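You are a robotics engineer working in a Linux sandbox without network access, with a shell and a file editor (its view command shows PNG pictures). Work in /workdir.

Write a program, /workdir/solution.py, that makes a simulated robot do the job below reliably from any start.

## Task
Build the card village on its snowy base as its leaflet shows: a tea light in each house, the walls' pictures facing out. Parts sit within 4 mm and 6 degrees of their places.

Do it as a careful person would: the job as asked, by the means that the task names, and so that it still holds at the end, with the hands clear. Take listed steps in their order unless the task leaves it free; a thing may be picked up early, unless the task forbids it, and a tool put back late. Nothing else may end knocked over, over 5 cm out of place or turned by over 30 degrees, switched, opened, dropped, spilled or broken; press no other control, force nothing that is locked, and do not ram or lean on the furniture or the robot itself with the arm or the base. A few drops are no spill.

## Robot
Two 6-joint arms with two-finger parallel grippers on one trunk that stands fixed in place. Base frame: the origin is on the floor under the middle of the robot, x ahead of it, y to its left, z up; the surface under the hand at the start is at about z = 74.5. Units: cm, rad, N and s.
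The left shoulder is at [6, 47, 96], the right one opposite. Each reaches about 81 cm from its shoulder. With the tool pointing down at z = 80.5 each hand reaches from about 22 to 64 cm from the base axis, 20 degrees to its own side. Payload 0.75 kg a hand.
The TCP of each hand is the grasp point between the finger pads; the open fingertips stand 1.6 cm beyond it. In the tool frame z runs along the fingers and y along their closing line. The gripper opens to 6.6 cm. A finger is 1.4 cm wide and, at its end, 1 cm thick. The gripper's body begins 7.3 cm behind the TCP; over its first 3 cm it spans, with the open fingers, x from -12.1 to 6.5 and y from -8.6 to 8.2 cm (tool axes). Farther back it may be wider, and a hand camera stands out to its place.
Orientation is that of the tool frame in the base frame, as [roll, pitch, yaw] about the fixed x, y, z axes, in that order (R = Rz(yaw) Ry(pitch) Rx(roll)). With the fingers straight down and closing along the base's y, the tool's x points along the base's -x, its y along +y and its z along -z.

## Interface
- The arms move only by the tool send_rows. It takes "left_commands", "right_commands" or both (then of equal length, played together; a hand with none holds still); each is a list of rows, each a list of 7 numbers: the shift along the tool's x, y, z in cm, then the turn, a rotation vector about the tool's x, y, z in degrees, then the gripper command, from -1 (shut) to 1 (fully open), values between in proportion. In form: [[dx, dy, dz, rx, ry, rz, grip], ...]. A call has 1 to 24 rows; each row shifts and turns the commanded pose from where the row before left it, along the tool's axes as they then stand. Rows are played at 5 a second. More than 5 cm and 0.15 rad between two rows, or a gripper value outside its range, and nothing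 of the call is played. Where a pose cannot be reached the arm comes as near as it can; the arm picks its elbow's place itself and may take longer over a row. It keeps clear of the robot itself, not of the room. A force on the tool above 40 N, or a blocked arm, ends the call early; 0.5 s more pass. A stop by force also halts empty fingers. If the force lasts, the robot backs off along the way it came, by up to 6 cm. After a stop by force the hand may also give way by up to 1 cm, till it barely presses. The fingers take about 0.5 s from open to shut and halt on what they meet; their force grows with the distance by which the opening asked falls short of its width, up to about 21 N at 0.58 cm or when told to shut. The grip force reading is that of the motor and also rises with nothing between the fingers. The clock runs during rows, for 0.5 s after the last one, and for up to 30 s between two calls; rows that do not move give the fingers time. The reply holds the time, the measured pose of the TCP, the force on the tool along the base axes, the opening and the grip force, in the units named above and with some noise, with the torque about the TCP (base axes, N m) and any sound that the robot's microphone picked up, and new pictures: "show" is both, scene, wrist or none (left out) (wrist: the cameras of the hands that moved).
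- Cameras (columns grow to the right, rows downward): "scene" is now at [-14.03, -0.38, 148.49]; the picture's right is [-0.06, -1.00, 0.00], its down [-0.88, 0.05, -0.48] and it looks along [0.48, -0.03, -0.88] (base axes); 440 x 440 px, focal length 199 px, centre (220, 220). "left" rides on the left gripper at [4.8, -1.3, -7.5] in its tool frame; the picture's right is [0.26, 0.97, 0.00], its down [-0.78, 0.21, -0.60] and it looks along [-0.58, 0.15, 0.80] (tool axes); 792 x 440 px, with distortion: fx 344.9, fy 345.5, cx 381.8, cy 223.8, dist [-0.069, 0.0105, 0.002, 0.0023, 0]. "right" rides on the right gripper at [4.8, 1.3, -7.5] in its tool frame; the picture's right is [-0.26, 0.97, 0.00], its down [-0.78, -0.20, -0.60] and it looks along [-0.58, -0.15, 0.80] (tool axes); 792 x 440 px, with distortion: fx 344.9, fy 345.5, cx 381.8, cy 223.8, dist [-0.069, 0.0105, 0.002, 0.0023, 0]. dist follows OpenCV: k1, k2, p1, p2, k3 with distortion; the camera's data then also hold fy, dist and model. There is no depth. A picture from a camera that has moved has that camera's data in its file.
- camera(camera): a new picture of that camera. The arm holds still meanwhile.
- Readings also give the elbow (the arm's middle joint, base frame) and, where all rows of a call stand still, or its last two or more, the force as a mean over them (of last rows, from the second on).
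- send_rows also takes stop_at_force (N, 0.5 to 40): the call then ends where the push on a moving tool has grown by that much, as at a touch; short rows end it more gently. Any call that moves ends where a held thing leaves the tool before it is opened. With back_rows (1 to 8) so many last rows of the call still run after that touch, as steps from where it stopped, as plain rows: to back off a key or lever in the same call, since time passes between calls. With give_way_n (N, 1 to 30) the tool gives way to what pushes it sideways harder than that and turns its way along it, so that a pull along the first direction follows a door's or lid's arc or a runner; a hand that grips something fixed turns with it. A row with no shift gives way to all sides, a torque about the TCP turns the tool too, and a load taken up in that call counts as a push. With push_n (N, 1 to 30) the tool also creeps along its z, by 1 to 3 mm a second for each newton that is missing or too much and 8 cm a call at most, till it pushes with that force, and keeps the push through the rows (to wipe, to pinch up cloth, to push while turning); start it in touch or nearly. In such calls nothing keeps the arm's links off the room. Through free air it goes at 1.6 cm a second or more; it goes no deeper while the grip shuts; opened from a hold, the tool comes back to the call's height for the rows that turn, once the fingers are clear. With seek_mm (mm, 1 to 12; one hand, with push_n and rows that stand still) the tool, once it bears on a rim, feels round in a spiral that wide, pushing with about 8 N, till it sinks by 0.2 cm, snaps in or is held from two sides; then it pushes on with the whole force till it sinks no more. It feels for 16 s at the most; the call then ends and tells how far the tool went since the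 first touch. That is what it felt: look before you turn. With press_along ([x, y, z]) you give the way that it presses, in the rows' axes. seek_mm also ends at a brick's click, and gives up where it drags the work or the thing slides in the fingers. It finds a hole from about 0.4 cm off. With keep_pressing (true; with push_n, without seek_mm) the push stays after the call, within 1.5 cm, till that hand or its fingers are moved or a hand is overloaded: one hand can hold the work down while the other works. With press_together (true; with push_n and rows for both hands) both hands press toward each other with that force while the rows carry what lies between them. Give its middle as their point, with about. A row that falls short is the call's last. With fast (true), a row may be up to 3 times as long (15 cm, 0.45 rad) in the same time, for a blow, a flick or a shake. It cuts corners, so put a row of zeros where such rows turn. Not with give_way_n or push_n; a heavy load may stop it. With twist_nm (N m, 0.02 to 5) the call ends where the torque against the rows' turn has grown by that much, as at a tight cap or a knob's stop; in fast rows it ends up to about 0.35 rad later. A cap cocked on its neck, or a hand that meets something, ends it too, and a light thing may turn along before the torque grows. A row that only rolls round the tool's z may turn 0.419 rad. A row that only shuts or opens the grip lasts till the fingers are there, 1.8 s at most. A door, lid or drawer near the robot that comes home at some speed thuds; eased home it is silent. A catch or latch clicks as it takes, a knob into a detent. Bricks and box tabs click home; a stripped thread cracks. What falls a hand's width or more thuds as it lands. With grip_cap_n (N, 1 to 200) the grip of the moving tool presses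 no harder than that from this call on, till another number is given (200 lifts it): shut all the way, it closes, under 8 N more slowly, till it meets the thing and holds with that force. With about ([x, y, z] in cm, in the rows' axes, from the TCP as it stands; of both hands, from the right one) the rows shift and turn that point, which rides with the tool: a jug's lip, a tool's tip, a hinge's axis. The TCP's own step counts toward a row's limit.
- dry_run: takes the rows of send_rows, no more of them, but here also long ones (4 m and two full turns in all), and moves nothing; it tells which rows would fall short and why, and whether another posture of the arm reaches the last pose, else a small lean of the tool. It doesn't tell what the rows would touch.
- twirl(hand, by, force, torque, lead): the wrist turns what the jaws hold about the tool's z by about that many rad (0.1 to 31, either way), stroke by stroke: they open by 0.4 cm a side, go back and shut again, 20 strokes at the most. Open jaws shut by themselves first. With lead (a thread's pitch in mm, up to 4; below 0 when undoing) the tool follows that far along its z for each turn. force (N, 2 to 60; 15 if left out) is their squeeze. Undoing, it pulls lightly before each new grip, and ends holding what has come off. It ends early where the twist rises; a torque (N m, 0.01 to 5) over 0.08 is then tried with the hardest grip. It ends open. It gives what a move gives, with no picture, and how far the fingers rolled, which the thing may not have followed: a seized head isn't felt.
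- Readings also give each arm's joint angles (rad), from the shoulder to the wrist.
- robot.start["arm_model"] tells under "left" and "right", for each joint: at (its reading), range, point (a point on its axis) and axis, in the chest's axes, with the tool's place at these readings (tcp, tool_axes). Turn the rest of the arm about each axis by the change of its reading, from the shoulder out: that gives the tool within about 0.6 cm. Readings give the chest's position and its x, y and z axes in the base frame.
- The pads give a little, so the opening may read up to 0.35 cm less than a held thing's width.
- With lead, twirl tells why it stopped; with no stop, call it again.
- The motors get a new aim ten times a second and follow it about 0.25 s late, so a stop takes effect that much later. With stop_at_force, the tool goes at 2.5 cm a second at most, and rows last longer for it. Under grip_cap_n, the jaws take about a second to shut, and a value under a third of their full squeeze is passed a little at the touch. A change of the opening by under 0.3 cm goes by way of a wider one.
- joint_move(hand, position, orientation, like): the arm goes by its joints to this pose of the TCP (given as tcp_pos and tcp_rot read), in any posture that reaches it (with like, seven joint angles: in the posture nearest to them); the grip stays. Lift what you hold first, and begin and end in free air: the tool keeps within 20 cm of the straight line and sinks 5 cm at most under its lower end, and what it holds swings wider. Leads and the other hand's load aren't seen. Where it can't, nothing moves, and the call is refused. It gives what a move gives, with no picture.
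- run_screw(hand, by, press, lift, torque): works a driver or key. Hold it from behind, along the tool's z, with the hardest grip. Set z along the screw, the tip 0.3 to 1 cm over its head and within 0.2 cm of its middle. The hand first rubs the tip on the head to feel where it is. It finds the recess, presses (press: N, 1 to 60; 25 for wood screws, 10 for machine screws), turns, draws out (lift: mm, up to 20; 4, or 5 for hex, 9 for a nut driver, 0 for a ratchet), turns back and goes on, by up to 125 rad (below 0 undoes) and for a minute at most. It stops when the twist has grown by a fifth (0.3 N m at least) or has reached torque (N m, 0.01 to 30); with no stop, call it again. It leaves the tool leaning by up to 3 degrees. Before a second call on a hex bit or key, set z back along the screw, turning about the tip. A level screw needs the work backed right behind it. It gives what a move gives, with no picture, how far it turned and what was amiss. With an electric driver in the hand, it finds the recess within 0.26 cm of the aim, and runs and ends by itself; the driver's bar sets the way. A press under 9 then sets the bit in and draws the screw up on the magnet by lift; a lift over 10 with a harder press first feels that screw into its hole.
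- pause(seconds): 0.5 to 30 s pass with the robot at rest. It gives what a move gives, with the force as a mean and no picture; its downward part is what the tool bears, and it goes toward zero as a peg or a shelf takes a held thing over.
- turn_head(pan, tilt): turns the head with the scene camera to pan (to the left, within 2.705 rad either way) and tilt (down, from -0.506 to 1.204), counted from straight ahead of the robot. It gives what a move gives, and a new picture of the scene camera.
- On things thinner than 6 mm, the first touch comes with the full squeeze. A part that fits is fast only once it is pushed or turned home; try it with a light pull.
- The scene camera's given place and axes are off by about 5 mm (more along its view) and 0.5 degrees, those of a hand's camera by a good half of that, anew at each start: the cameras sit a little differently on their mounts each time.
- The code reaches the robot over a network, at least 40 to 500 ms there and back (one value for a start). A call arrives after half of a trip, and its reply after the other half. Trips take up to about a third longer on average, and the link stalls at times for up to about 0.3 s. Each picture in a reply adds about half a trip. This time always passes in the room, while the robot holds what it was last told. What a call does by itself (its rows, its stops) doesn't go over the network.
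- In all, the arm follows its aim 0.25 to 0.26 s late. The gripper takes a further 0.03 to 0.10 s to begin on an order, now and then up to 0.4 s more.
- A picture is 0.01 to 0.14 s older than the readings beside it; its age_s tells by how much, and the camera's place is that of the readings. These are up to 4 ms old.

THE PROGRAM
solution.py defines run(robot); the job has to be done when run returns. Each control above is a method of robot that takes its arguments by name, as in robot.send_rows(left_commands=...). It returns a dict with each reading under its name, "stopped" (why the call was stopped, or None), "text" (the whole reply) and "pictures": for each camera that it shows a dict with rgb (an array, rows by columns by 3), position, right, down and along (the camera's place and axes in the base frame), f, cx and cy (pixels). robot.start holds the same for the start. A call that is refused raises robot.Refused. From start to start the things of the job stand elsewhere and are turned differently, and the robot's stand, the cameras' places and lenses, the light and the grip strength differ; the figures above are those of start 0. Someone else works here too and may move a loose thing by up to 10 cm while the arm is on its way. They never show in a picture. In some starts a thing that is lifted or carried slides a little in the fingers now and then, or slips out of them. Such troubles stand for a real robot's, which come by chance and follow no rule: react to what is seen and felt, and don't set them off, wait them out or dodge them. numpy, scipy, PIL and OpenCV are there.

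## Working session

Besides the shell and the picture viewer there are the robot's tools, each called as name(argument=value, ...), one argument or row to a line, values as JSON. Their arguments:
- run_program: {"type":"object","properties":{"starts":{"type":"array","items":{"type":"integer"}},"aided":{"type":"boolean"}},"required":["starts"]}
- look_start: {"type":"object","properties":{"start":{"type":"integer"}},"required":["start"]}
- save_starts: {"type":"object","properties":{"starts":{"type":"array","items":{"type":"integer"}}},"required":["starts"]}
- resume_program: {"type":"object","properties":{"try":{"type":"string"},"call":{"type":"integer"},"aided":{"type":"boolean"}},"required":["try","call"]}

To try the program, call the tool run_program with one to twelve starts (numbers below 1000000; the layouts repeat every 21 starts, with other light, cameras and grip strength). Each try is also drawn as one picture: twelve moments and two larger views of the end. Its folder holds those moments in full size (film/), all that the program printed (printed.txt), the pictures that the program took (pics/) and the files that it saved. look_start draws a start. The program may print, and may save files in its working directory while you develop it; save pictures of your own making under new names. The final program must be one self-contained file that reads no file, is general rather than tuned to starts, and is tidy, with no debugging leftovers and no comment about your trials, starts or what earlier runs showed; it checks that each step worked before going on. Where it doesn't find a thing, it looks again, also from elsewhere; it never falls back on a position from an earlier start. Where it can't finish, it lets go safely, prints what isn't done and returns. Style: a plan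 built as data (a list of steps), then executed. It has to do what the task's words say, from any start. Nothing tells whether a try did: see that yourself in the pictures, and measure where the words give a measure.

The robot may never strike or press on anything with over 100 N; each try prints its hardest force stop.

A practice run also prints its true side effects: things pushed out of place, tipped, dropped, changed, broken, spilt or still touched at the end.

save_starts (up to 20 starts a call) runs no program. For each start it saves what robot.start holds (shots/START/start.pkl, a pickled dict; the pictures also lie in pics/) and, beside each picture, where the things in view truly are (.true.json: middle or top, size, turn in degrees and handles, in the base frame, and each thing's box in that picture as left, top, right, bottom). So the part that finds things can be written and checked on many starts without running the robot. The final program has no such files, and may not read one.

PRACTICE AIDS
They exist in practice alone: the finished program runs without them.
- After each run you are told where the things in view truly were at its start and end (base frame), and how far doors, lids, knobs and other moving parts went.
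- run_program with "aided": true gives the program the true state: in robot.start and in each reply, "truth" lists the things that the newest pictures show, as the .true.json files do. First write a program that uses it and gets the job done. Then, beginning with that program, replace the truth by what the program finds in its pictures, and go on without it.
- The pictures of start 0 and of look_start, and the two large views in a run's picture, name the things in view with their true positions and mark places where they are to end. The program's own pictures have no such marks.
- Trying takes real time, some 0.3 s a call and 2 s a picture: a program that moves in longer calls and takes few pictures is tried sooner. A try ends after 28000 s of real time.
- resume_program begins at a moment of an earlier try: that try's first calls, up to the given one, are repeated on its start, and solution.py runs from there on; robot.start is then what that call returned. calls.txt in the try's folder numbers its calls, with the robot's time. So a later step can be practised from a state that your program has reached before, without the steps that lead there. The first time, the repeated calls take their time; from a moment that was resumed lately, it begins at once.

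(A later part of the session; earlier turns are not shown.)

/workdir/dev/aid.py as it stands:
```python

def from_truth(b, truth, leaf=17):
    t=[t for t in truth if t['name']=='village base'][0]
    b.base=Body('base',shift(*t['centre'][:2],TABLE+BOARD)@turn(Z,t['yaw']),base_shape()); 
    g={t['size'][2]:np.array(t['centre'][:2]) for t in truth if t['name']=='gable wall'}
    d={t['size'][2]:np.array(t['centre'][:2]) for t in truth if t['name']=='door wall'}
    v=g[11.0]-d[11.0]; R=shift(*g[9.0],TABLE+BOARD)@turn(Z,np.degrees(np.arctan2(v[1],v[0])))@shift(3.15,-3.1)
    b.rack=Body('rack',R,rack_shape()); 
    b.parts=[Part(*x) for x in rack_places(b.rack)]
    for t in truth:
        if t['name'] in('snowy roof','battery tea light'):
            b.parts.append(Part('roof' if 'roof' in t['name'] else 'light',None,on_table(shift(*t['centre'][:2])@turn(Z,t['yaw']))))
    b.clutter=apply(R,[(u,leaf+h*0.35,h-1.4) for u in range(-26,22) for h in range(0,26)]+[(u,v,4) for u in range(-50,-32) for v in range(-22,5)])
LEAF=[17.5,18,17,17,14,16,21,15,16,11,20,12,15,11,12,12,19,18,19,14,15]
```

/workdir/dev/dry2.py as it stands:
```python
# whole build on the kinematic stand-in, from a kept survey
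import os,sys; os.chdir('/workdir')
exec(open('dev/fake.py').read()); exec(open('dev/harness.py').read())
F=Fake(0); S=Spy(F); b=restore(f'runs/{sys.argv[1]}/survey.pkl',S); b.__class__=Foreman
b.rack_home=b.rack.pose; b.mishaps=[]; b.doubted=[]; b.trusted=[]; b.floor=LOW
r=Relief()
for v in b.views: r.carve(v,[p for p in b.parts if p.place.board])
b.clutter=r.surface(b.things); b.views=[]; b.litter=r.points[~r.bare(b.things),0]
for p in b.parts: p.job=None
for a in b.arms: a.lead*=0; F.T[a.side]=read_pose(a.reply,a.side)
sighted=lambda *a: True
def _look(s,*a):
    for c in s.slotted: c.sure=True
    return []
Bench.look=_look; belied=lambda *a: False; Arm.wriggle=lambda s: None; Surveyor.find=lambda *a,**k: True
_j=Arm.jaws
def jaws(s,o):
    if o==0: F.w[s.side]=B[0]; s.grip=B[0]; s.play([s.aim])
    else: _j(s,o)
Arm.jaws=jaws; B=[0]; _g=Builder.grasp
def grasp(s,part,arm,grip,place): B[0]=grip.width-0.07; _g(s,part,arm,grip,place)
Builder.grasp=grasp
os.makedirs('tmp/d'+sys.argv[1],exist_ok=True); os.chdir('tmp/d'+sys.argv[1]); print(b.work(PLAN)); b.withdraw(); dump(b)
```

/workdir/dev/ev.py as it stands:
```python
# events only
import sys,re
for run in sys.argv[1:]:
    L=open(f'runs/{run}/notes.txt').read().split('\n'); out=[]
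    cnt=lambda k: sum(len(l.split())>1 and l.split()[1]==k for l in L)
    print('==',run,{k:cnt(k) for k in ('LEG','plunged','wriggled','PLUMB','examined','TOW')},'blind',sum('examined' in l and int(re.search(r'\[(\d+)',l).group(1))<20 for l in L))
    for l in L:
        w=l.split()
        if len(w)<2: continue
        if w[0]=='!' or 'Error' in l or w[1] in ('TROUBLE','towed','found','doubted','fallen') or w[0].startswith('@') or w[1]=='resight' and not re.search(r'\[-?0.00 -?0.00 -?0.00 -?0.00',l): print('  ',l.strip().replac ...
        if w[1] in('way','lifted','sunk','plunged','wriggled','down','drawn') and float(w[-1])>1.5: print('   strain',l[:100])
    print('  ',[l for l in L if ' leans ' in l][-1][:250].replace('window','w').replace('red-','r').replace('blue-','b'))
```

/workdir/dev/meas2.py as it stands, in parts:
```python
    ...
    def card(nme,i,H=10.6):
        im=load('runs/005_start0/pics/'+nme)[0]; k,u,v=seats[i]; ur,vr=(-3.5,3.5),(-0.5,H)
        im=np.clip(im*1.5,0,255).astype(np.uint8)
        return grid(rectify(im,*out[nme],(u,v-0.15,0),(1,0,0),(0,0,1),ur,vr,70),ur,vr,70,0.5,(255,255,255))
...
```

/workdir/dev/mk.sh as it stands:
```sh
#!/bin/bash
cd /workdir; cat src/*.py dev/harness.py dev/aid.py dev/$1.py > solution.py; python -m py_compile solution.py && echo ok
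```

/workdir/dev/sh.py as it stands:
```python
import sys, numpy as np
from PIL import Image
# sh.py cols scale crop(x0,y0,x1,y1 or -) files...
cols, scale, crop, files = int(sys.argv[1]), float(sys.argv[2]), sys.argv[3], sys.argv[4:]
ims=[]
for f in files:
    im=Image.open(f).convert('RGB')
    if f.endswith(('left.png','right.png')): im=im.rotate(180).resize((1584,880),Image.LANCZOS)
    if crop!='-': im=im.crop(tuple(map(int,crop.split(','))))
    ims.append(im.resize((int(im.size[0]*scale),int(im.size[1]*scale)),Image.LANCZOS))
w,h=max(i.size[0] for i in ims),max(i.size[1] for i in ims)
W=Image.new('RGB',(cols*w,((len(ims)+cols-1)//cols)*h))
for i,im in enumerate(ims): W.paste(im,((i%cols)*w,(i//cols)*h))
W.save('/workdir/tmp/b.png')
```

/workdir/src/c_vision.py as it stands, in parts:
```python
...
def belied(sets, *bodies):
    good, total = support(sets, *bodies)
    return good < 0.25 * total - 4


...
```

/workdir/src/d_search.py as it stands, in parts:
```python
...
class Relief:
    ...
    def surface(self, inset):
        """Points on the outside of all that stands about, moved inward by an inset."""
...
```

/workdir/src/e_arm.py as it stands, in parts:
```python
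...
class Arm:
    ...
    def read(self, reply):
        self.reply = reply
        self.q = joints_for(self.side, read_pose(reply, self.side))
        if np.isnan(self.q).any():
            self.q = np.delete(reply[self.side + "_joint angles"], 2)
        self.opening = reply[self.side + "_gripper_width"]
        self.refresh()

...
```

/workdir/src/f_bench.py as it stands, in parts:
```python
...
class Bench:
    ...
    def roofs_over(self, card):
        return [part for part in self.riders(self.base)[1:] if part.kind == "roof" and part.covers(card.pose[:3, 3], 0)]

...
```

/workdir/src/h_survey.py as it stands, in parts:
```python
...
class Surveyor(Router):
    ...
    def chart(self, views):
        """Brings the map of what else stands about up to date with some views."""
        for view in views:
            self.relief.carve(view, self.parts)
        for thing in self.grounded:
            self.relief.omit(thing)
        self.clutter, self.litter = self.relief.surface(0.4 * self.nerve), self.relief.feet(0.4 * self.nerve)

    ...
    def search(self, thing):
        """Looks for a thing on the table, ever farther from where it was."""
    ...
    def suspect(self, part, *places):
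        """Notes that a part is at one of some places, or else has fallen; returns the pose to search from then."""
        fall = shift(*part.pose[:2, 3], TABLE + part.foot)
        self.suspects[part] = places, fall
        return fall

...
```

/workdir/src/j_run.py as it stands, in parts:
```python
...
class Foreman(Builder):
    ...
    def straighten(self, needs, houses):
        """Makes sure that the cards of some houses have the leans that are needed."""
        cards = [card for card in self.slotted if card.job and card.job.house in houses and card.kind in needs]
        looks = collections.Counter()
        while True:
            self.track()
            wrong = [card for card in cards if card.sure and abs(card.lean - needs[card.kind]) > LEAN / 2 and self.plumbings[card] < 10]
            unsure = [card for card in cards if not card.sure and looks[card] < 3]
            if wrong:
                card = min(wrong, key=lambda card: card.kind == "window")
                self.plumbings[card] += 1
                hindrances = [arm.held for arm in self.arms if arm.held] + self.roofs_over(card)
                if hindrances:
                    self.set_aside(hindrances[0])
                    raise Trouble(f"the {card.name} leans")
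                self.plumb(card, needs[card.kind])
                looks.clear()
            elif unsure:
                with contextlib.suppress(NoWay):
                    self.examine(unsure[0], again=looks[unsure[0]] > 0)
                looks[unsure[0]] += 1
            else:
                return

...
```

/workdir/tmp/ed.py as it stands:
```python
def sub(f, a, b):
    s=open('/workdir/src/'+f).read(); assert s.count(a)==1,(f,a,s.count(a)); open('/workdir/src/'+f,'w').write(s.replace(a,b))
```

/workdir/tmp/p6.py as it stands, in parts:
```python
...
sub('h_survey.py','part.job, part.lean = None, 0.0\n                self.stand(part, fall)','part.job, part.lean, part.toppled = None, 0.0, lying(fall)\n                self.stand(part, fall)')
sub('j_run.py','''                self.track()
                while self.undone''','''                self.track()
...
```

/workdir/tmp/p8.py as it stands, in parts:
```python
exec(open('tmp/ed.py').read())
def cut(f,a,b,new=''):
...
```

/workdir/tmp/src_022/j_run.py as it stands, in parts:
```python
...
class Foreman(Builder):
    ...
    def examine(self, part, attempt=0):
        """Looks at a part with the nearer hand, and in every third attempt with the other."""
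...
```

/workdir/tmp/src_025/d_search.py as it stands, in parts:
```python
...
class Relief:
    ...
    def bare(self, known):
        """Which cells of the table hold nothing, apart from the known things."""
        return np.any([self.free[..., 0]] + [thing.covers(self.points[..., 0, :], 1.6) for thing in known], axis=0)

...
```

```bash
cd /workdir; ls runs/027_start143/*.jpg | tr '\n' ' '; ls runs/026_start143/o06*.jpg; python dev/sh.py 2 0.45 - runs/026_start143/o0620_0.jpg runs/027_start143/o0643_{0,1}.jpg runs/027_start143/o0682_{0,1}.jpg runs/027_start143/o0713_0.jpg
```

```text
runs/027_start143/o0631_0.jpg runs/027_start143/o0643_0.jpg runs/027_start143/o0643_1.jpg runs/027_start143/o0645_0.jpg runs/027_start143/o0645_1.jpg runs/027_start143/o0652_0.jpg runs/027_start143/o0652_1.jpg runs/027_start143/o0662_0.jpg runs/027_start143/o0675_0.jpg runs/027_start143/o0675_1.jpg runs/027_start143/o0678_0.jpg runs/027_start143/o0678_1.jpg runs/027_start143/o0682_0.jpg runs/027_start143/o0682_1.jpg runs/027_start143/o0685_0.jpg runs/027_start143/o0689_0.jpg runs/027_start143/o0694_0.jpg runs/027_start143/o0697_0.jpg runs/027_start143/o0701_0.jpg runs/027_start143/o0713_0.jpg runs/027_start143/o0720_0.jpg runs/026_start143/o0608_0.jpg
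runs/026_start143/o0612_0.jpg
runs/026_start143/o0616_0.jpg
runs/026_start143/o0620_0.jpg
```

View /workdir/tmp/b.png

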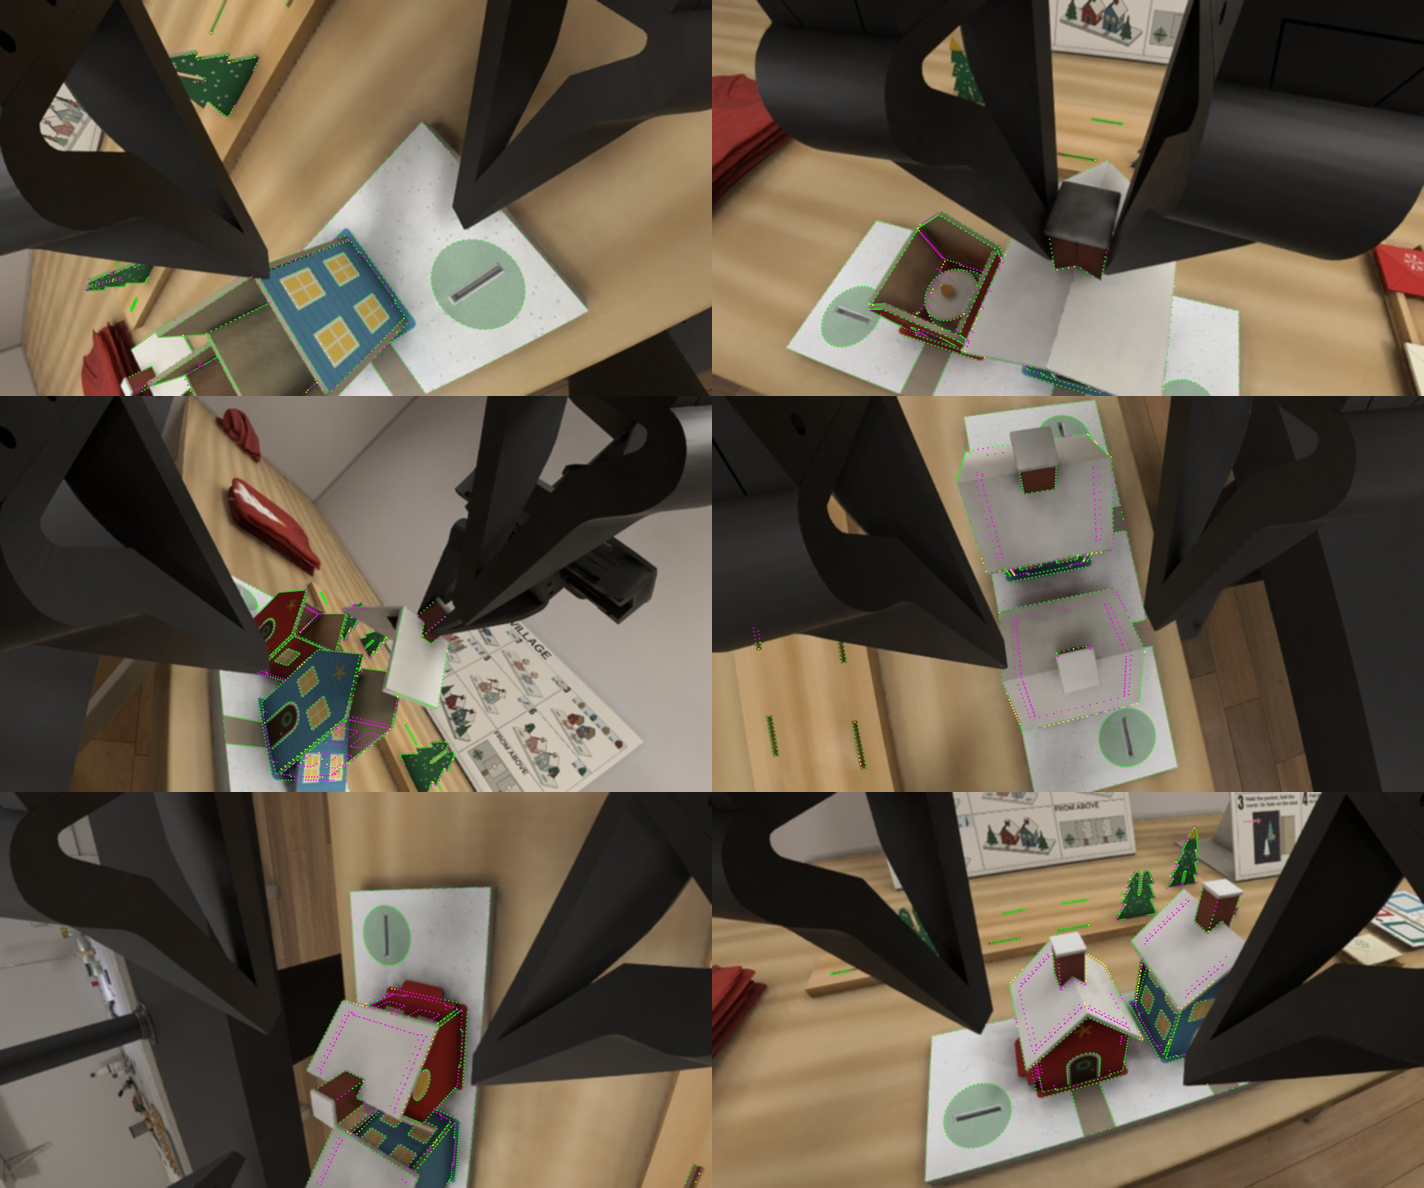

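```bash
cd /workdir; python - <<'E'
import glob,re,numpy as np
R=[]
for r in sorted(glob.glob('runs/02[236]*/notes.txt')):
    for l in open(r):
        m=re.search(r'(\d+) (examined [a-z ]+|placed) \[(\d+) (\d+)\]',l)
        if m:
            g,t=int(m.group(3)),int(m.group(4)); R.append((g/max(t,1),g,t,r[5:-10],m.group(1),m.group(2)))
print(len(R)); [print(x) for x in sorted(R)[:25]]
E
```

```text
919
(0.0, 0, 0, '022_start25', '817', 'examined red window')
(0.0, 0, 0, '022_start25', '819', 'examined red window')
(0.0, 0, 0, '022_start25', '830', 'examined red door')
(0.0, 0, 0, '022_start25', '834', 'examined red door')
(0.0, 0, 0, '022_start25', '856', 'examined red window')
(0.0, 0, 0, '022_start25', '860', 'examined red window')
(0.0, 0, 0, '022_start25', '863', 'examined red window')
(0.0, 0, 7, '022_start25', '873', 'examined red window')
(0.045454545454545456, 1, 22, '022_start25', '846', 'examined red window')
(0.05555555555555555, 4, 72, '023_start114', '603', 'placed')
(0.2426470588235294, 33, 136, '023_start123', '723', 'examined red gable')
(0.2740740740740741, 37, 135, '022_start45', '661', 'examined red gable')
(0.2949640287769784, 41, 139, '023_start113', '692', 'examined red gable')
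(0.3235294117647059, 44, 136, '026_start148', '760', 'examined red gable')
(0.32592592592592595, 44, 135, '023_start113', '893', 'examined red gable')
(0.32592592592592595, 44, 135, '026_start140', '749', 'examined red gable')
(0.3357664233576642, 46, 137, '022_start31', '640', 'examined red door')
(0.34074074074074073, 46, 135, '022_start44', '769', 'examined red door')
(0.34782608695652173, 48, 138, '026_start142', '841', 'examined red gable')
(0.35555555555555557, 48, 135, '026_start148', '804', 'examined red gable')
(0.3597122302158273, 50, 139, '022_start25', '911', 'examined red gable')
(0.36231884057971014, 50, 138, '023_start123', '705', 'examined red door')
(0.36496350364963503, 50, 137, '026_start140', '680', 'examined red door')
(0.36666666666666664, 55, 150, '023_start113', '860', 'examined tall')
(0.36666666666666664, 55, 150, '023_start113', '860', 'placed')
```

```bash
cd /workdir; cat > tmp/p9.py <<'E'
exec(open('tmp/ed.py').read())
sub('j_run.py','''                with contextlib.suppress(NoWay):
                    self.examine(unsure[0], again=looks[unsure[0]] > 0)
                looks[unsure[0]] += 1''','''                card = unsure[0]
                with contextlib.suppress(NoWay):
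                    if belied(self.examine(card, again=looks[card] > 0), card) and not self.roofs_over(card):
                        self.suspect(card, card.place)
                looks[card] += 1''')
s=open('dev/dry2.py').read()
s=s.replace("b.clutter=r.surface(b.things); b.views=[]; b.litter=r.points[~r.bare(b.things),0]","b.relief=r; b.nerve=0; b.chart([]); b.views=[]")
open('dev/dry2.py','w').write(s)
E
python tmp/p9.py; (timeout 570 python dev/dry2.py 026_start143 > tmp/d4.txt 2>&1 &) ; timeout 560 python dev/dry2.py 026_start138 > tmp/d1.txt 2>&1; tail -n 5 tmp/d1.txt;  tail -n 5 tmp/d4.txt
```

```text
True
calls 545 real 172 pic 1 move 0 cpu 172 MB 250
```

```bash
cd /workdir; pgrep -af dry2; tail -n 5 tmp/d1.txt; tail -n 5 tmp/d4.txt; grep -E "schedule|TROUBLE" tmp/d026_start143/notes.txt | cut -c1-150; grep -n "roofs_over(card):" src/j_run.py
```

```text
True
calls 545 real 172 pic 1 move 0 cpu 172 MB 250
True
calls 537 real 204 pic 1 move 0 cpu 203 MB 249
2 schedule ['light:1.5', 'light:1.6']
42 schedule ['blue door:1.0', 'red door:1.1', 'red gable:1.3', 'blue gable:2.5']
177 schedule ['blue window:1.0', 'blue window:3.0', 'red window:1.0', 'red window:3.8']
367 schedule None
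367 schedule ['roof:1.0', 'roof:2.0']
412 schedule ['short:1.0', 'short:1.1']
465 schedule ['tall:1.6', 'tall:1.9']
55:                    if belied(self.examine(card, again=looks[card] > 0), card) and not self.roofs_over(card):
```

```bash
cd /workdir; cp -r src tmp/src_028; dev/mk.sh e17; rm -f runs/02[0145]*/look*.pkl.none
```

```text
ok
```

run_program(
  starts=[147,149,150,151,154,157,158,164],
)

```text
start 147: the program ran to its end; ended at 2895 s after 936 calls; force stops 0; side effects: none; picture: runs/028_start147/film.png
truly, at the start (base frame, cm): village base middle [36.4, -2.8, 75.4], turned -81.0 degrees; battery tea light middle [64.0, 9.4, 76.3], turned 20.0 degrees; snowy roof middle [41.1, 21.0, 77.5], turned -87.0 degrees; door wall middle [49.8, -6.3, 79.6], turned -90.0 degrees; gable wall middle [56.1, 0.0, 79.6], turned -90.0 degrees; window wall middle [50.0, 18.9, 78.0], turned -90.0 degrees; window wall middle [49.7, -23.1, 78.0], turned -90.0 degrees; battery tea light middle [32.0, -27.8, 76.3], turned -111.0 degrees; snowy roof middle [40.5, -25.4, 77.5], turned -95.0 degrees; door wall middle [56.2, 16.8, 80.6], turned -90.0 degrees; gable wall middle [56.0, -16.8, 80.6], turned -90.0 degrees; window wall middle [56.0, -8.4, 79.0], turned -90.0 degrees; window wall middle [49.9, 2.1, 79.0], turned -90.0 degrees; short fir half middle [49.9, 10.5, 78.5], turned -90.0 degrees; tall fir half middle [56.1, 8.4, 79.7], turned -90.0 degrees; short fir half middle [49.8, -14.7, 78.5], turned -90.0 degrees
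truly, at the end (base frame, cm): village base middle [36.4, -2.8, 75.4], turned -81.0 degrees; snowy roof middle [36.8, 2.3, 83.3], turned 99.0 degrees; door wall middle [33.9, 1.8, 79.6], turned -81.0 degrees; gable wall middle [39.7, 2.7, 79.6], turned 99.0 degrees; window wall middle [36.3, 5.1, 78.0], turned -172.0 degrees; snowy roof middle [38.2, -7.5, 85.3], turned 99.0 degrees; door wall middle [35.4, -7.9, 80.6], turned -81.0 degrees; gable wall middle [41.3, -7.0, 80.6], turned 98.0 degrees; window wall middle [37.9, -4.5, 79.0], turned -171.0 degrees; short fir half middle [32.3, 9.4, 78.5], turned -81.0 degrees; tall fir half middle [32.3, 9.4, 80.6], turned 9.0 degrees; short fir half middle [36.2, -15.5, 78.5], turned -81.0 degrees; tall fir half middle [36.2, -15.5, 80.6], turned 10.0 degrees; hook-backed envelope middle [37.2, -36.8, 75.9], turned -90.0 degrees; folded red t-shirt middle [45.2, 38.5, 77.6], turned -89.0 degrees; envelope rest middle [41.5, -36.8, 75.1], turned 0.0 degrees
The village is built.
calls 936 real 4549 pic 461 move 2856 cpu 792 MB 314

start 149: the program ran to its end; ended at 2694 s after 882 calls; force stops 0; side effects: none; picture: runs/028_start149/film.png
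truly, at the start (base frame, cm): village base middle [34.2, -14.3, 75.4], turned -90.0 degrees; battery tea light middle [28.3, 10.6, 76.3], turned 54.0 degrees; snowy roof middle [37.0, 9.6, 77.5], turned -99.0 degrees; door wall middle [52.7, -17.8, 79.6], turned -89.0 degrees; gable wall middle [58.8, -11.3, 79.6], turned -89.0 degrees; window wall middle [52.4, 7.4, 78.0], turned -89.0 degrees; window wall middle [52.9, -34.6, 78.0], turned -89.0 degrees; battery tea light middle [45.6, -15.2, 76.3], turned 81.0 degrees; snowy roof middle [67.3, -22.7, 77.5], turned 172.0 degrees; door wall middle [58.6, 5.5, 80.6], turned -89.0 degrees; gable wall middle [59.0, -28.1, 80.6], turned -89.0 degrees; window wall middle [58.9, -19.7, 79.0], turned -89.0 degrees; window wall middle [52.6, -9.4, 79.0], turned -89.0 degrees; short fir half middle [52.5, -1.0, 78.5], turned -89.0 degrees; tall fir half middle [58.7, -2.9, 79.7], turned -89.0 degrees; short fir half middle [52.8, -26.2, 78.5], turned -89.0 degrees
truly, at the end (base frame, cm): village base middle [34.1, -14.4, 75.4], turned -90.0 degrees; snowy roof middle [35.4, -9.5, 83.3], turned 90.0 degrees; door wall middle [32.3, -9.5, 79.6], turned -90.0 degrees; gable wall middle [38.2, -9.6, 79.6], turned 90.0 degrees; window wall middle [35.3, -6.6, 78.0], turned -180.0 degrees; snowy roof middle [35.3, -19.3, 85.3], turned -90.0 degrees; door wall middle [32.4, -19.3, 80.6], turned -90.0 degrees; gable wall middle [38.3, -19.3, 80.6], turned 90.0 degrees; window wall middle [35.3, -22.3, 79.0], turned 0.0 degrees; short fir half middle [31.9, -1.8, 78.5], turned -89.0 degrees; tall fir half middle [31.9, -27.1, 80.6], turned -180.0 degrees; short fir half middle [31.9, -27.1, 78.5], turned 91.0 degrees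; tall fir half middle [31.9, -1.8, 80.6], turned 1.0 degrees; folded red t-shirt middle [45.2, 28.5, 77.6], turned -89.0 degrees; hook-backed envelope middle [37.2, -46.8, 75.9], turned -90.0 degrees; folded red t-shirt middle [45.5, 28.9, 75.5], turned -91.0 degrees
The village is built.
calls 882 real 4050 pic 437 move 2801 cpu 494 MB 312

start 150: the program ran to its end; ended at 3021 s after 1007 calls; force stops 0; side effects: none; picture: runs/028_start150/film.png
truly, at the start (base frame, cm): village base middle [36.7, -12.3, 75.4], turned -96.0 degrees; battery tea light middle [33.2, 9.7, 76.3], turned 112.0 degrees; snowy roof middle [42.2, 11.2, 77.5], turned -90.0 degrees; door wall middle [52.9, -14.4, 79.6], turned -98.0 degrees; gable wall middle [59.9, -9.0, 79.6], turned -98.0 degrees; window wall middle [56.5, 10.5, 78.0], turned -98.0 degrees; window wall middle [50.4, -31.1, 78.0], turned -98.0 degrees; battery tea light middle [31.3, -35.8, 76.3], turned -17.0 degrees; snowy roof middle [42.2, -35.2, 77.5], turned -90.0 degrees; door wall middle [62.4, 7.6, 80.6], turned -98.0 degrees; gable wall middle [57.5, -25.6, 80.6], turned -98.0 degrees; window wall middle [58.7, -17.3, 79.0], turned -98.0 degrees; window wall middle [54.1, -6.1, 79.0], turned -98.0 degrees; short fir half middle [55.3, 2.2, 78.5], turned -98.0 degrees; tall fir half middle [61.1, -0.7, 79.7], turned -98.0 degrees; short fir half middle [51.6, -22.7, 78.5], turned -98.0 degrees
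truly, at the end (base frame, cm): village base middle [36.7, -12.3, 75.4], turned -96.0 degrees; snowy roof middle [38.4, -7.7, 83.3], turned -96.0 degrees; door wall middle [35.5, -7.3, 79.6], turned -96.0 degrees; gable wall middle [41.3, -8.0, 79.6], turned 84.0 degrees; window wall middle [38.7, -4.7, 78.0], turned 174.0 degrees; snowy roof middle [37.4, -17.4, 85.3], turned 84.0 degrees; door wall middle [34.4, -17.1, 80.6], turned -96.0 degrees; gable wall middle [40.3, -17.7, 80.6], turned 84.0 degrees; window wall middle [37.1, -20.3, 79.0], turned -6.0 degrees; short fir half middle [35.8, 0.4, 78.5], turned -96.0 degrees; tall fir half middle [35.8, 0.4, 80.6], turned 174.0 degrees; short fir half middle [33.2, -24.6, 78.5], turned 84.0 degrees; tall fir half middle [33.2, -24.6, 80.6], turned -6.0 degrees; folded red t-shirt middle [45.2, 28.5, 77.6], turned -89.0 degrees; hook-backed envelope middle [37.2, -46.8, 75.9], turned -90.0 degrees; folded red t-shirt middle [45.5, 28.9, 75.5], turned -91.0 degrees
Setback: the light is not where it was.
The village is built.
calls 1007 real 4710 pic 466 move 3061 cpu 754 MB 314

start 151: the program ran to its end; ended at 2765 s after 891 calls; force stops 0; side effects: none; picture: runs/028_start151/film.png
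truly, at the start (base frame, cm): village base middle [40.7, -2.2, 75.4], turned 97.0 degrees; battery tea light middle [28.7, 19.0, 76.3], turned -123.0 degrees; snowy roof middle [37.2, 20.4, 77.5], turned -96.0 degrees; door wall middle [53.4, -4.1, 79.6], turned -87.0 degrees; gable wall middle [59.2, 2.6, 79.6], turned -87.0 degrees; window wall middle [51.9, 21.0, 78.0], turned -87.0 degrees; window wall middle [54.4, -20.9, 78.0], turned -87.0 degrees; battery tea light middle [29.6, -35.7, 76.3], turned -56.0 degrees; snowy roof middle [42.0, -24.6, 77.5], turned -92.0 degrees; door wall middle [58.2, 19.4, 80.6], turned -87.0 degrees; gable wall middle [60.2, -14.2, 80.6], turned -87.0 degrees; window wall middle [59.7, -5.8, 79.0], turned -87.0 degrees; window wall middle [52.9, 4.3, 79.0], turned -87.0 degrees; short fir half middle [52.4, 12.6, 78.5], turned -87.0 degrees; tall fir half middle [58.7, 11.0, 79.7], turned -87.0 degrees; short fir half middle [53.9, -12.5, 78.5], turned -87.0 degrees
truly, at the end (base frame, cm): village base middle [40.7, -2.2, 75.4], turned 97.0 degrees; snowy roof middle [38.9, 2.5, 85.3], turned -84.0 degrees; door wall middle [43.0, -6.9, 79.6], turned 96.0 degrees; gable wall middle [37.1, -7.5, 79.6], turned -84.0 degrees; window wall middle [39.7, -4.3, 78.0], turned -174.0 degrees; snowy roof middle [40.0, -7.2, 83.3], turned -84.0 degrees; door wall middle [41.9, 2.9, 80.6], turned 97.0 degrees; gable wall middle [36.0, 2.2, 80.6], turned -83.0 degrees; window wall middle [38.6, 5.5, 79.0], turned -173.0 degrees; short fir half middle [41.4, 10.6, 78.5], turned -84.0 degrees; tall fir half middle [41.4, 10.6, 80.6], turned -173.0 degrees; short fir half middle [44.4, -14.5, 78.5], turned 97.0 degrees; tall fir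 half middle [44.4, -14.5, 80.6], turned -174.0 degrees; hook-backed envelope middle [37.2, -36.8, 75.9], turned -90.0 degrees; folded red t-shirt middle [45.2, 38.5, 77.6], turned -89.0 degrees; envelope rest middle [41.5, -36.8, 75.1], turned 0.0 degrees
The village is built.
calls 891 real 4280 pic 431 move 2763 cpu 660 MB 313

start 154: the program ran to its end; ended at 2589 s after 805 calls; force stops 0; side effects: none; picture: runs/028_start154/film.png
truly, at the start (base frame, cm): village base middle [34.3, 1.3, 75.4], turned -83.0 degrees; battery tea light middle [31.0, 24.4, 76.3], turned -169.0 degrees; snowy roof middle [40.0, 26.5, 77.5], turned -94.0 degrees; door wall middle [51.1, 1.3, 79.6], turned -90.0 degrees; gable wall middle [57.4, 7.6, 79.6], turned -90.0 degrees; window wall middle [51.3, 26.5, 78.0], turned -90.0 degrees; window wall middle [51.1, -15.5, 78.0], turned -90.0 degrees; battery tea light middle [37.2, -24.9, 76.3], turned 11.0 degrees; snowy roof middle [72.2, -21.2, 77.5], turned -3.0 degrees; door wall middle [57.4, 24.4, 80.6], turned -90.0 degrees; gable wall middle [57.3, -9.2, 80.6], turned -90.0 degrees; window wall middle [57.3, -0.8, 79.0], turned -90.0 degrees; window wall middle [51.2, 9.7, 79.0], turned -90.0 degrees; short fir half middle [51.2, 18.1, 78.5], turned -90.0 degrees; tall fir half middle [57.4, 16.0, 79.7], turned -90.0 degrees; short fir half middle [51.1, -7.1, 78.5], turned -90.0 degrees
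truly, at the end (base frame, cm): village base middle [34.8, 1.6, 75.4], turned -83.0 degrees; snowy roof middle [40.0, 26.5, 77.5], turned -94.0 degrees; door wall middle [32.5, 6.2, 79.6], turned -83.0 degrees; gable wall middle [38.4, 6.9, 79.6], turned 97.0 degrees; snowy roof middle [72.2, -21.2, 77.5], turned -3.0 degrees; door wall middle [33.7, -3.5, 80.6], turned -83.0 degrees; gable wall middle [41.3, -2.6, 80.7], turned 97.0 degrees; short fir half middle [51.2, 17.9, 78.5], turned -91.0 degrees; tall fir half middle [57.4, 15.9, 79.7], turned -91.0 degrees; short fir half middle [51.0, -7.2, 78.5], turned -90.0 degrees; tall fir half middle [57.1, -17.7, 79.6], turned -91.0 degrees; hook-backed envelope middle [37.2, -31.8, 75.9], turned -90.0 degrees; envelope rest middle [41.5, -31.8, 75.1], turned 0.0 degrees; folded red t-shirt middle [45.2, 43.5, 77.6], turned -89.0 degrees; scored flipbook cover middle [42.0, -43.0, 75.1], turned to 6.9 degrees (shut 90.0, open 0.0); hook-backed envelope middle [45.8, -31.8, 75.9], turned -90.0 degrees
truly, parts that move: scored flipbook cover turns from 90 (shut) to 0 (open) degrees: 6.9 at the start, 6.9 to 6.9 on the way, 6.9 at the end
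Setback: the blue gable has fallen.
Setback: the blue gable is not to be found.
Not done: the gable on the blue side, the roof on the red side, the roof on the blue side, the short on the red side, the short on the blue side, the tall on the red side, the tall on the blue side.
calls 805 real 4030 pic 386 move 2571 cpu 712 MB 398

start 157: the program ran to its end; ended at 3151 s after 1182 calls; force stops 0; side effects: none; picture: runs/028_start157/film.png
truly, at the start (base frame, cm): village base middle [34.7, -8.8, 75.4], turned -96.0 degrees; battery tea light middle [36.9, 14.7, 76.3], turned -157.0 degrees; snowy roof middle [66.4, 11.4, 77.5], turned -156.0 degrees; door wall middle [51.9, -10.2, 79.6], turned -90.0 degrees; gable wall middle [58.1, -3.8, 79.6], turned -90.0 degrees; window wall middle [51.9, 15.0, 78.0], turned -90.0 degrees; window wall middle [51.9, -27.0, 78.0], turned -90.0 degrees; battery tea light middle [33.5, -34.8, 76.3], turned 86.0 degrees; snowy roof middle [43.1, -32.3, 77.5], turned 157.0 degrees; door wall middle [58.1, 13.0, 80.6], turned -90.0 degrees; gable wall middle [58.1, -20.6, 80.6], turned -90.0 degrees; window wall middle [58.1, -12.2, 79.0], turned -90.0 degrees; window wall middle [51.9, -1.8, 79.0], turned -90.0 degrees; short fir half middle [51.9, 6.6, 78.5], turned -90.0 degrees; tall fir half middle [58.1, 4.6, 79.7], turned -90.0 degrees; short fir half middle [51.9, -18.6, 78.5], turned -90.0 degrees
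truly, at the end (base frame, cm): village base middle [34.8, -9.2, 75.4], turned -96.0 degrees; snowy roof middle [36.5, -4.4, 83.3], turned -96.0 degrees; door wall middle [33.6, -4.1, 79.6], turned -96.0 degrees; gable wall middle [39.5, -4.7, 79.6], turned 84.0 degrees; window wall middle [36.8, -1.5, 78.0], turned 174.0 degrees; snowy roof middle [35.5, -14.2, 85.3], turned -97.0 degrees; door wall middle [32.5, -13.8, 80.6], turned -96.0 degrees; gable wall middle [38.4, -14.5, 80.6], turned 84.0 degrees; window wall middle [35.2, -17.1, 79.0], turned -6.0 degrees; short fir half middle [34.0, 3.6, 78.5], turned -96.0 degrees; tall fir half middle [34.0, 3.6, 80.6], turned -7.0 degrees; short fir half middle [31.3, -21.5, 78.5], turned 84.0 degrees; tall fir half middle [31.3, -21.4, 80.6], turned -5.0 degrees; hook-backed envelope middle [37.2, -41.8, 75.9], turned -90.0 degrees; folded red t-shirt middle [45.2, 33.5, 77.6], turned -89.0 degrees; envelope rest middle [41.5, -41.8, 75.1], turned 0.0 degrees
Setback: the light does not go in.
Setback: the light does not go in.
Setback: the light does not go in.
The village is built.
calls 1182 real 5427 pic 594 move 3367 cpu 1032 MB 326

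start 158: the program ran to its end; ended at 3127 s after 1007 calls; force stops 0; side effects: none; picture: runs/028_start158/film.png
truly, at the start (base frame, cm): village base middle [37.6, 2.1, 75.4], turned -83.0 degrees; battery tea light middle [31.1, 28.1, 76.3], turned -90.0 degrees; snowy roof middle [40.5, 25.8, 77.5], turned -74.0 degrees; door wall middle [50.6, 1.0, 79.6], turned -88.0 degrees; gable wall middle [56.6, 7.6, 79.6], turned -88.0 degrees; window wall middle [49.9, 26.2, 78.0], turned -88.0 degrees; window wall middle [51.0, -15.8, 78.0], turned -88.0 degrees; battery tea light middle [64.0, -23.9, 76.3], turned 4.0 degrees; snowy roof middle [34.8, -21.9, 77.5], turned -56.0 degrees; door wall middle [56.1, 24.4, 80.6], turned -88.0 degrees; gable wall middle [57.0, -9.2, 80.6], turned -88.0 degrees; window wall middle [56.8, -0.8, 79.0], turned -88.0 degrees; window wall middle [50.3, 9.4, 79.0], turned -88.0 degrees; short fir half middle [50.1, 17.8, 78.5], turned -88.0 degrees; tall fir half middle [56.3, 16.0, 79.7], turned -88.0 degrees; short fir half middle [50.8, -7.4, 78.5], turned -88.0 degrees
truly, at the end (base frame, cm): village base middle [37.5, 2.1, 75.4], turned -82.0 degrees; snowy roof middle [38.2, 7.1, 83.3], turned 98.0 degrees; door wall middle [35.1, 6.7, 79.6], turned -83.0 degrees; gable wall middle [41.0, 7.5, 79.6], turned 97.0 degrees; window wall middle [37.7, 10.1, 78.0], turned -173.0 degrees; snowy roof middle [39.4, -2.6, 85.3], turned -83.0 degrees; door wall middle [36.4, -3.0, 80.6], turned -83.0 degrees; gable wall middle [42.3, -2.3, 80.6], turned 97.0 degrees; window wall middle [39.0, 0.3, 79.0], turned -172.0 degrees; short fir half middle [33.7, 14.3, 78.5], turned -83.0 degrees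; tall fir half middle [33.7, 14.3, 80.6], turned -173.0 degrees; short fir half middle [37.0, -10.7, 78.5], turned -82.0 degrees; hook-backed envelope middle [37.2, -31.8, 75.9], turned -90.0 degrees; envelope rest middle [41.5, -31.8, 75.1], turned 0.0 degrees; folded red t-shirt middle [45.2, 43.5, 77.6], turned -89.0 degrees; hook-backed envelope middle [45.8, -31.8, 75.9], turned -90.0 degrees
Setback: the roof is not where it was.
The village is built.
calls 1007 real 4597 pic 470 move 3139 cpu 590 MB 316

start 164: the program ran to its end; ended at 2364 s after 861 calls; force stops 0; side effects: none; picture: runs/028_start164/film.png
truly, at the start (base frame, cm): village base middle [33.9, 5.0, 75.4], turned -91.0 degrees; battery tea light middle [29.6, 29.8, 76.3], turned -67.0 degrees; snowy roof middle [42.1, 27.9, 77.5], turned -85.0 degrees; door wall middle [51.9, 4.8, 79.6], turned -90.0 degrees; gable wall middle [58.1, 11.2, 79.6], turned -90.0 degrees; window wall middle [51.9, 30.0, 78.0], turned -90.0 degrees; window wall middle [51.9, -12.0, 78.0], turned -90.0 degrees; battery tea light middle [44.8, 10.6, 76.3], turned 61.0 degrees; snowy roof middle [66.1, -14.2, 77.5], turned -163.0 degrees; door wall middle [58.1, 28.0, 80.6], turned -90.0 degrees; gable wall middle [58.1, -5.6, 80.6], turned -90.0 degrees; window wall middle [58.1, 2.8, 79.0], turned -90.0 degrees; window wall middle [51.9, 13.2, 79.0], turned -90.0 degrees; short fir half middle [51.9, 21.6, 78.5], turned -90.0 degrees; tall fir half middle [58.1, 19.6, 79.7], turned -90.0 degrees; short fir half middle [51.9, -3.6, 78.5], turned -90.0 degrees
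truly, at the end (base frame, cm): village base middle [33.8, 5.0, 75.4], turned -91.0 degrees; snowy roof middle [35.1, 9.9, 83.3], turned 89.0 degrees; door wall middle [32.2, 10.0, 79.6], turned -91.0 degrees; gable wall middle [38.0, 9.9, 79.6], turned 89.0 degrees; window wall middle [35.1, 12.9, 78.0], turned 179.0 degrees; snowy roof middle [35.0, 0.1, 85.3], turned -90.0 degrees; door wall middle [32.0, 0.1, 80.6], turned -91.0 degrees; gable wall middle [37.9, 0.1, 80.6], turned 89.0 degrees; window wall middle [34.9, 3.1, 79.0], turned 179.0 degrees; short fir half middle [31.9, 17.6, 78.5], turned -91.0 degrees; tall fir half middle [31.8, 17.7, 80.6], turned 179.0 degrees; short fir half middle [31.4, -7.5, 78.5], turned -91.0 degrees; tall fir half middle [31.4, -7.5, 80.6], turned -1.0 degrees; hook-backed envelope middle [37.2, -26.8, 75.9], turned -90.0 degrees; scored flipbook cover middle [42.0, -38.0, 75.1], turned to 6.9 degrees (shut 90.0, open 0.0); envelope rest middle [41.5, -26.8, 75.1], turned 0.0 degrees
truly, parts that move: scored flipbook cover turns from 90 (shut) to 0 (open) degrees: 6.9 at the start, 6.9 to 6.9 on the way, 6.9 at the end
The village is built.
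calls 861 real 3734 pic 388 move 2528 cpu 485 MB 313
```

```bash
cd /workdir && ls && wc -l src/*.py && python dev/ev.py 028_start154 | tail -80
```

```text
__pycache__
dev
pics
runs
shots
solution.py
src
start0
tmp
   157 src/a_geom.py
   262 src/b_shapes.py
   253 src/c_vision.py
   114 src/d_search.py
   191 src/e_arm.py
   335 src/f_bench.py
   303 src/g_route.py
   220 src/h_survey.py
   320 src/i_build.py
   138 src/j_run.py
  2293 total
== 028_start154 {'LEG': 13, 'plunged': 19, 'wriggled': 8, 'PLUMB': 5, 'examined': 8, 'TOW': 0} blind 2
   708 TROUBLE the blue gable has fallen
   @straighten  @track
   803 TROUBLE the blue gable is not to be found
   @work  @track  @search
   803 leans rw:-0.4 bw:0.0 rdoor:0.2 rw:0.6 bdoor:-0.2 rgable:0.0 bw:0.3
```

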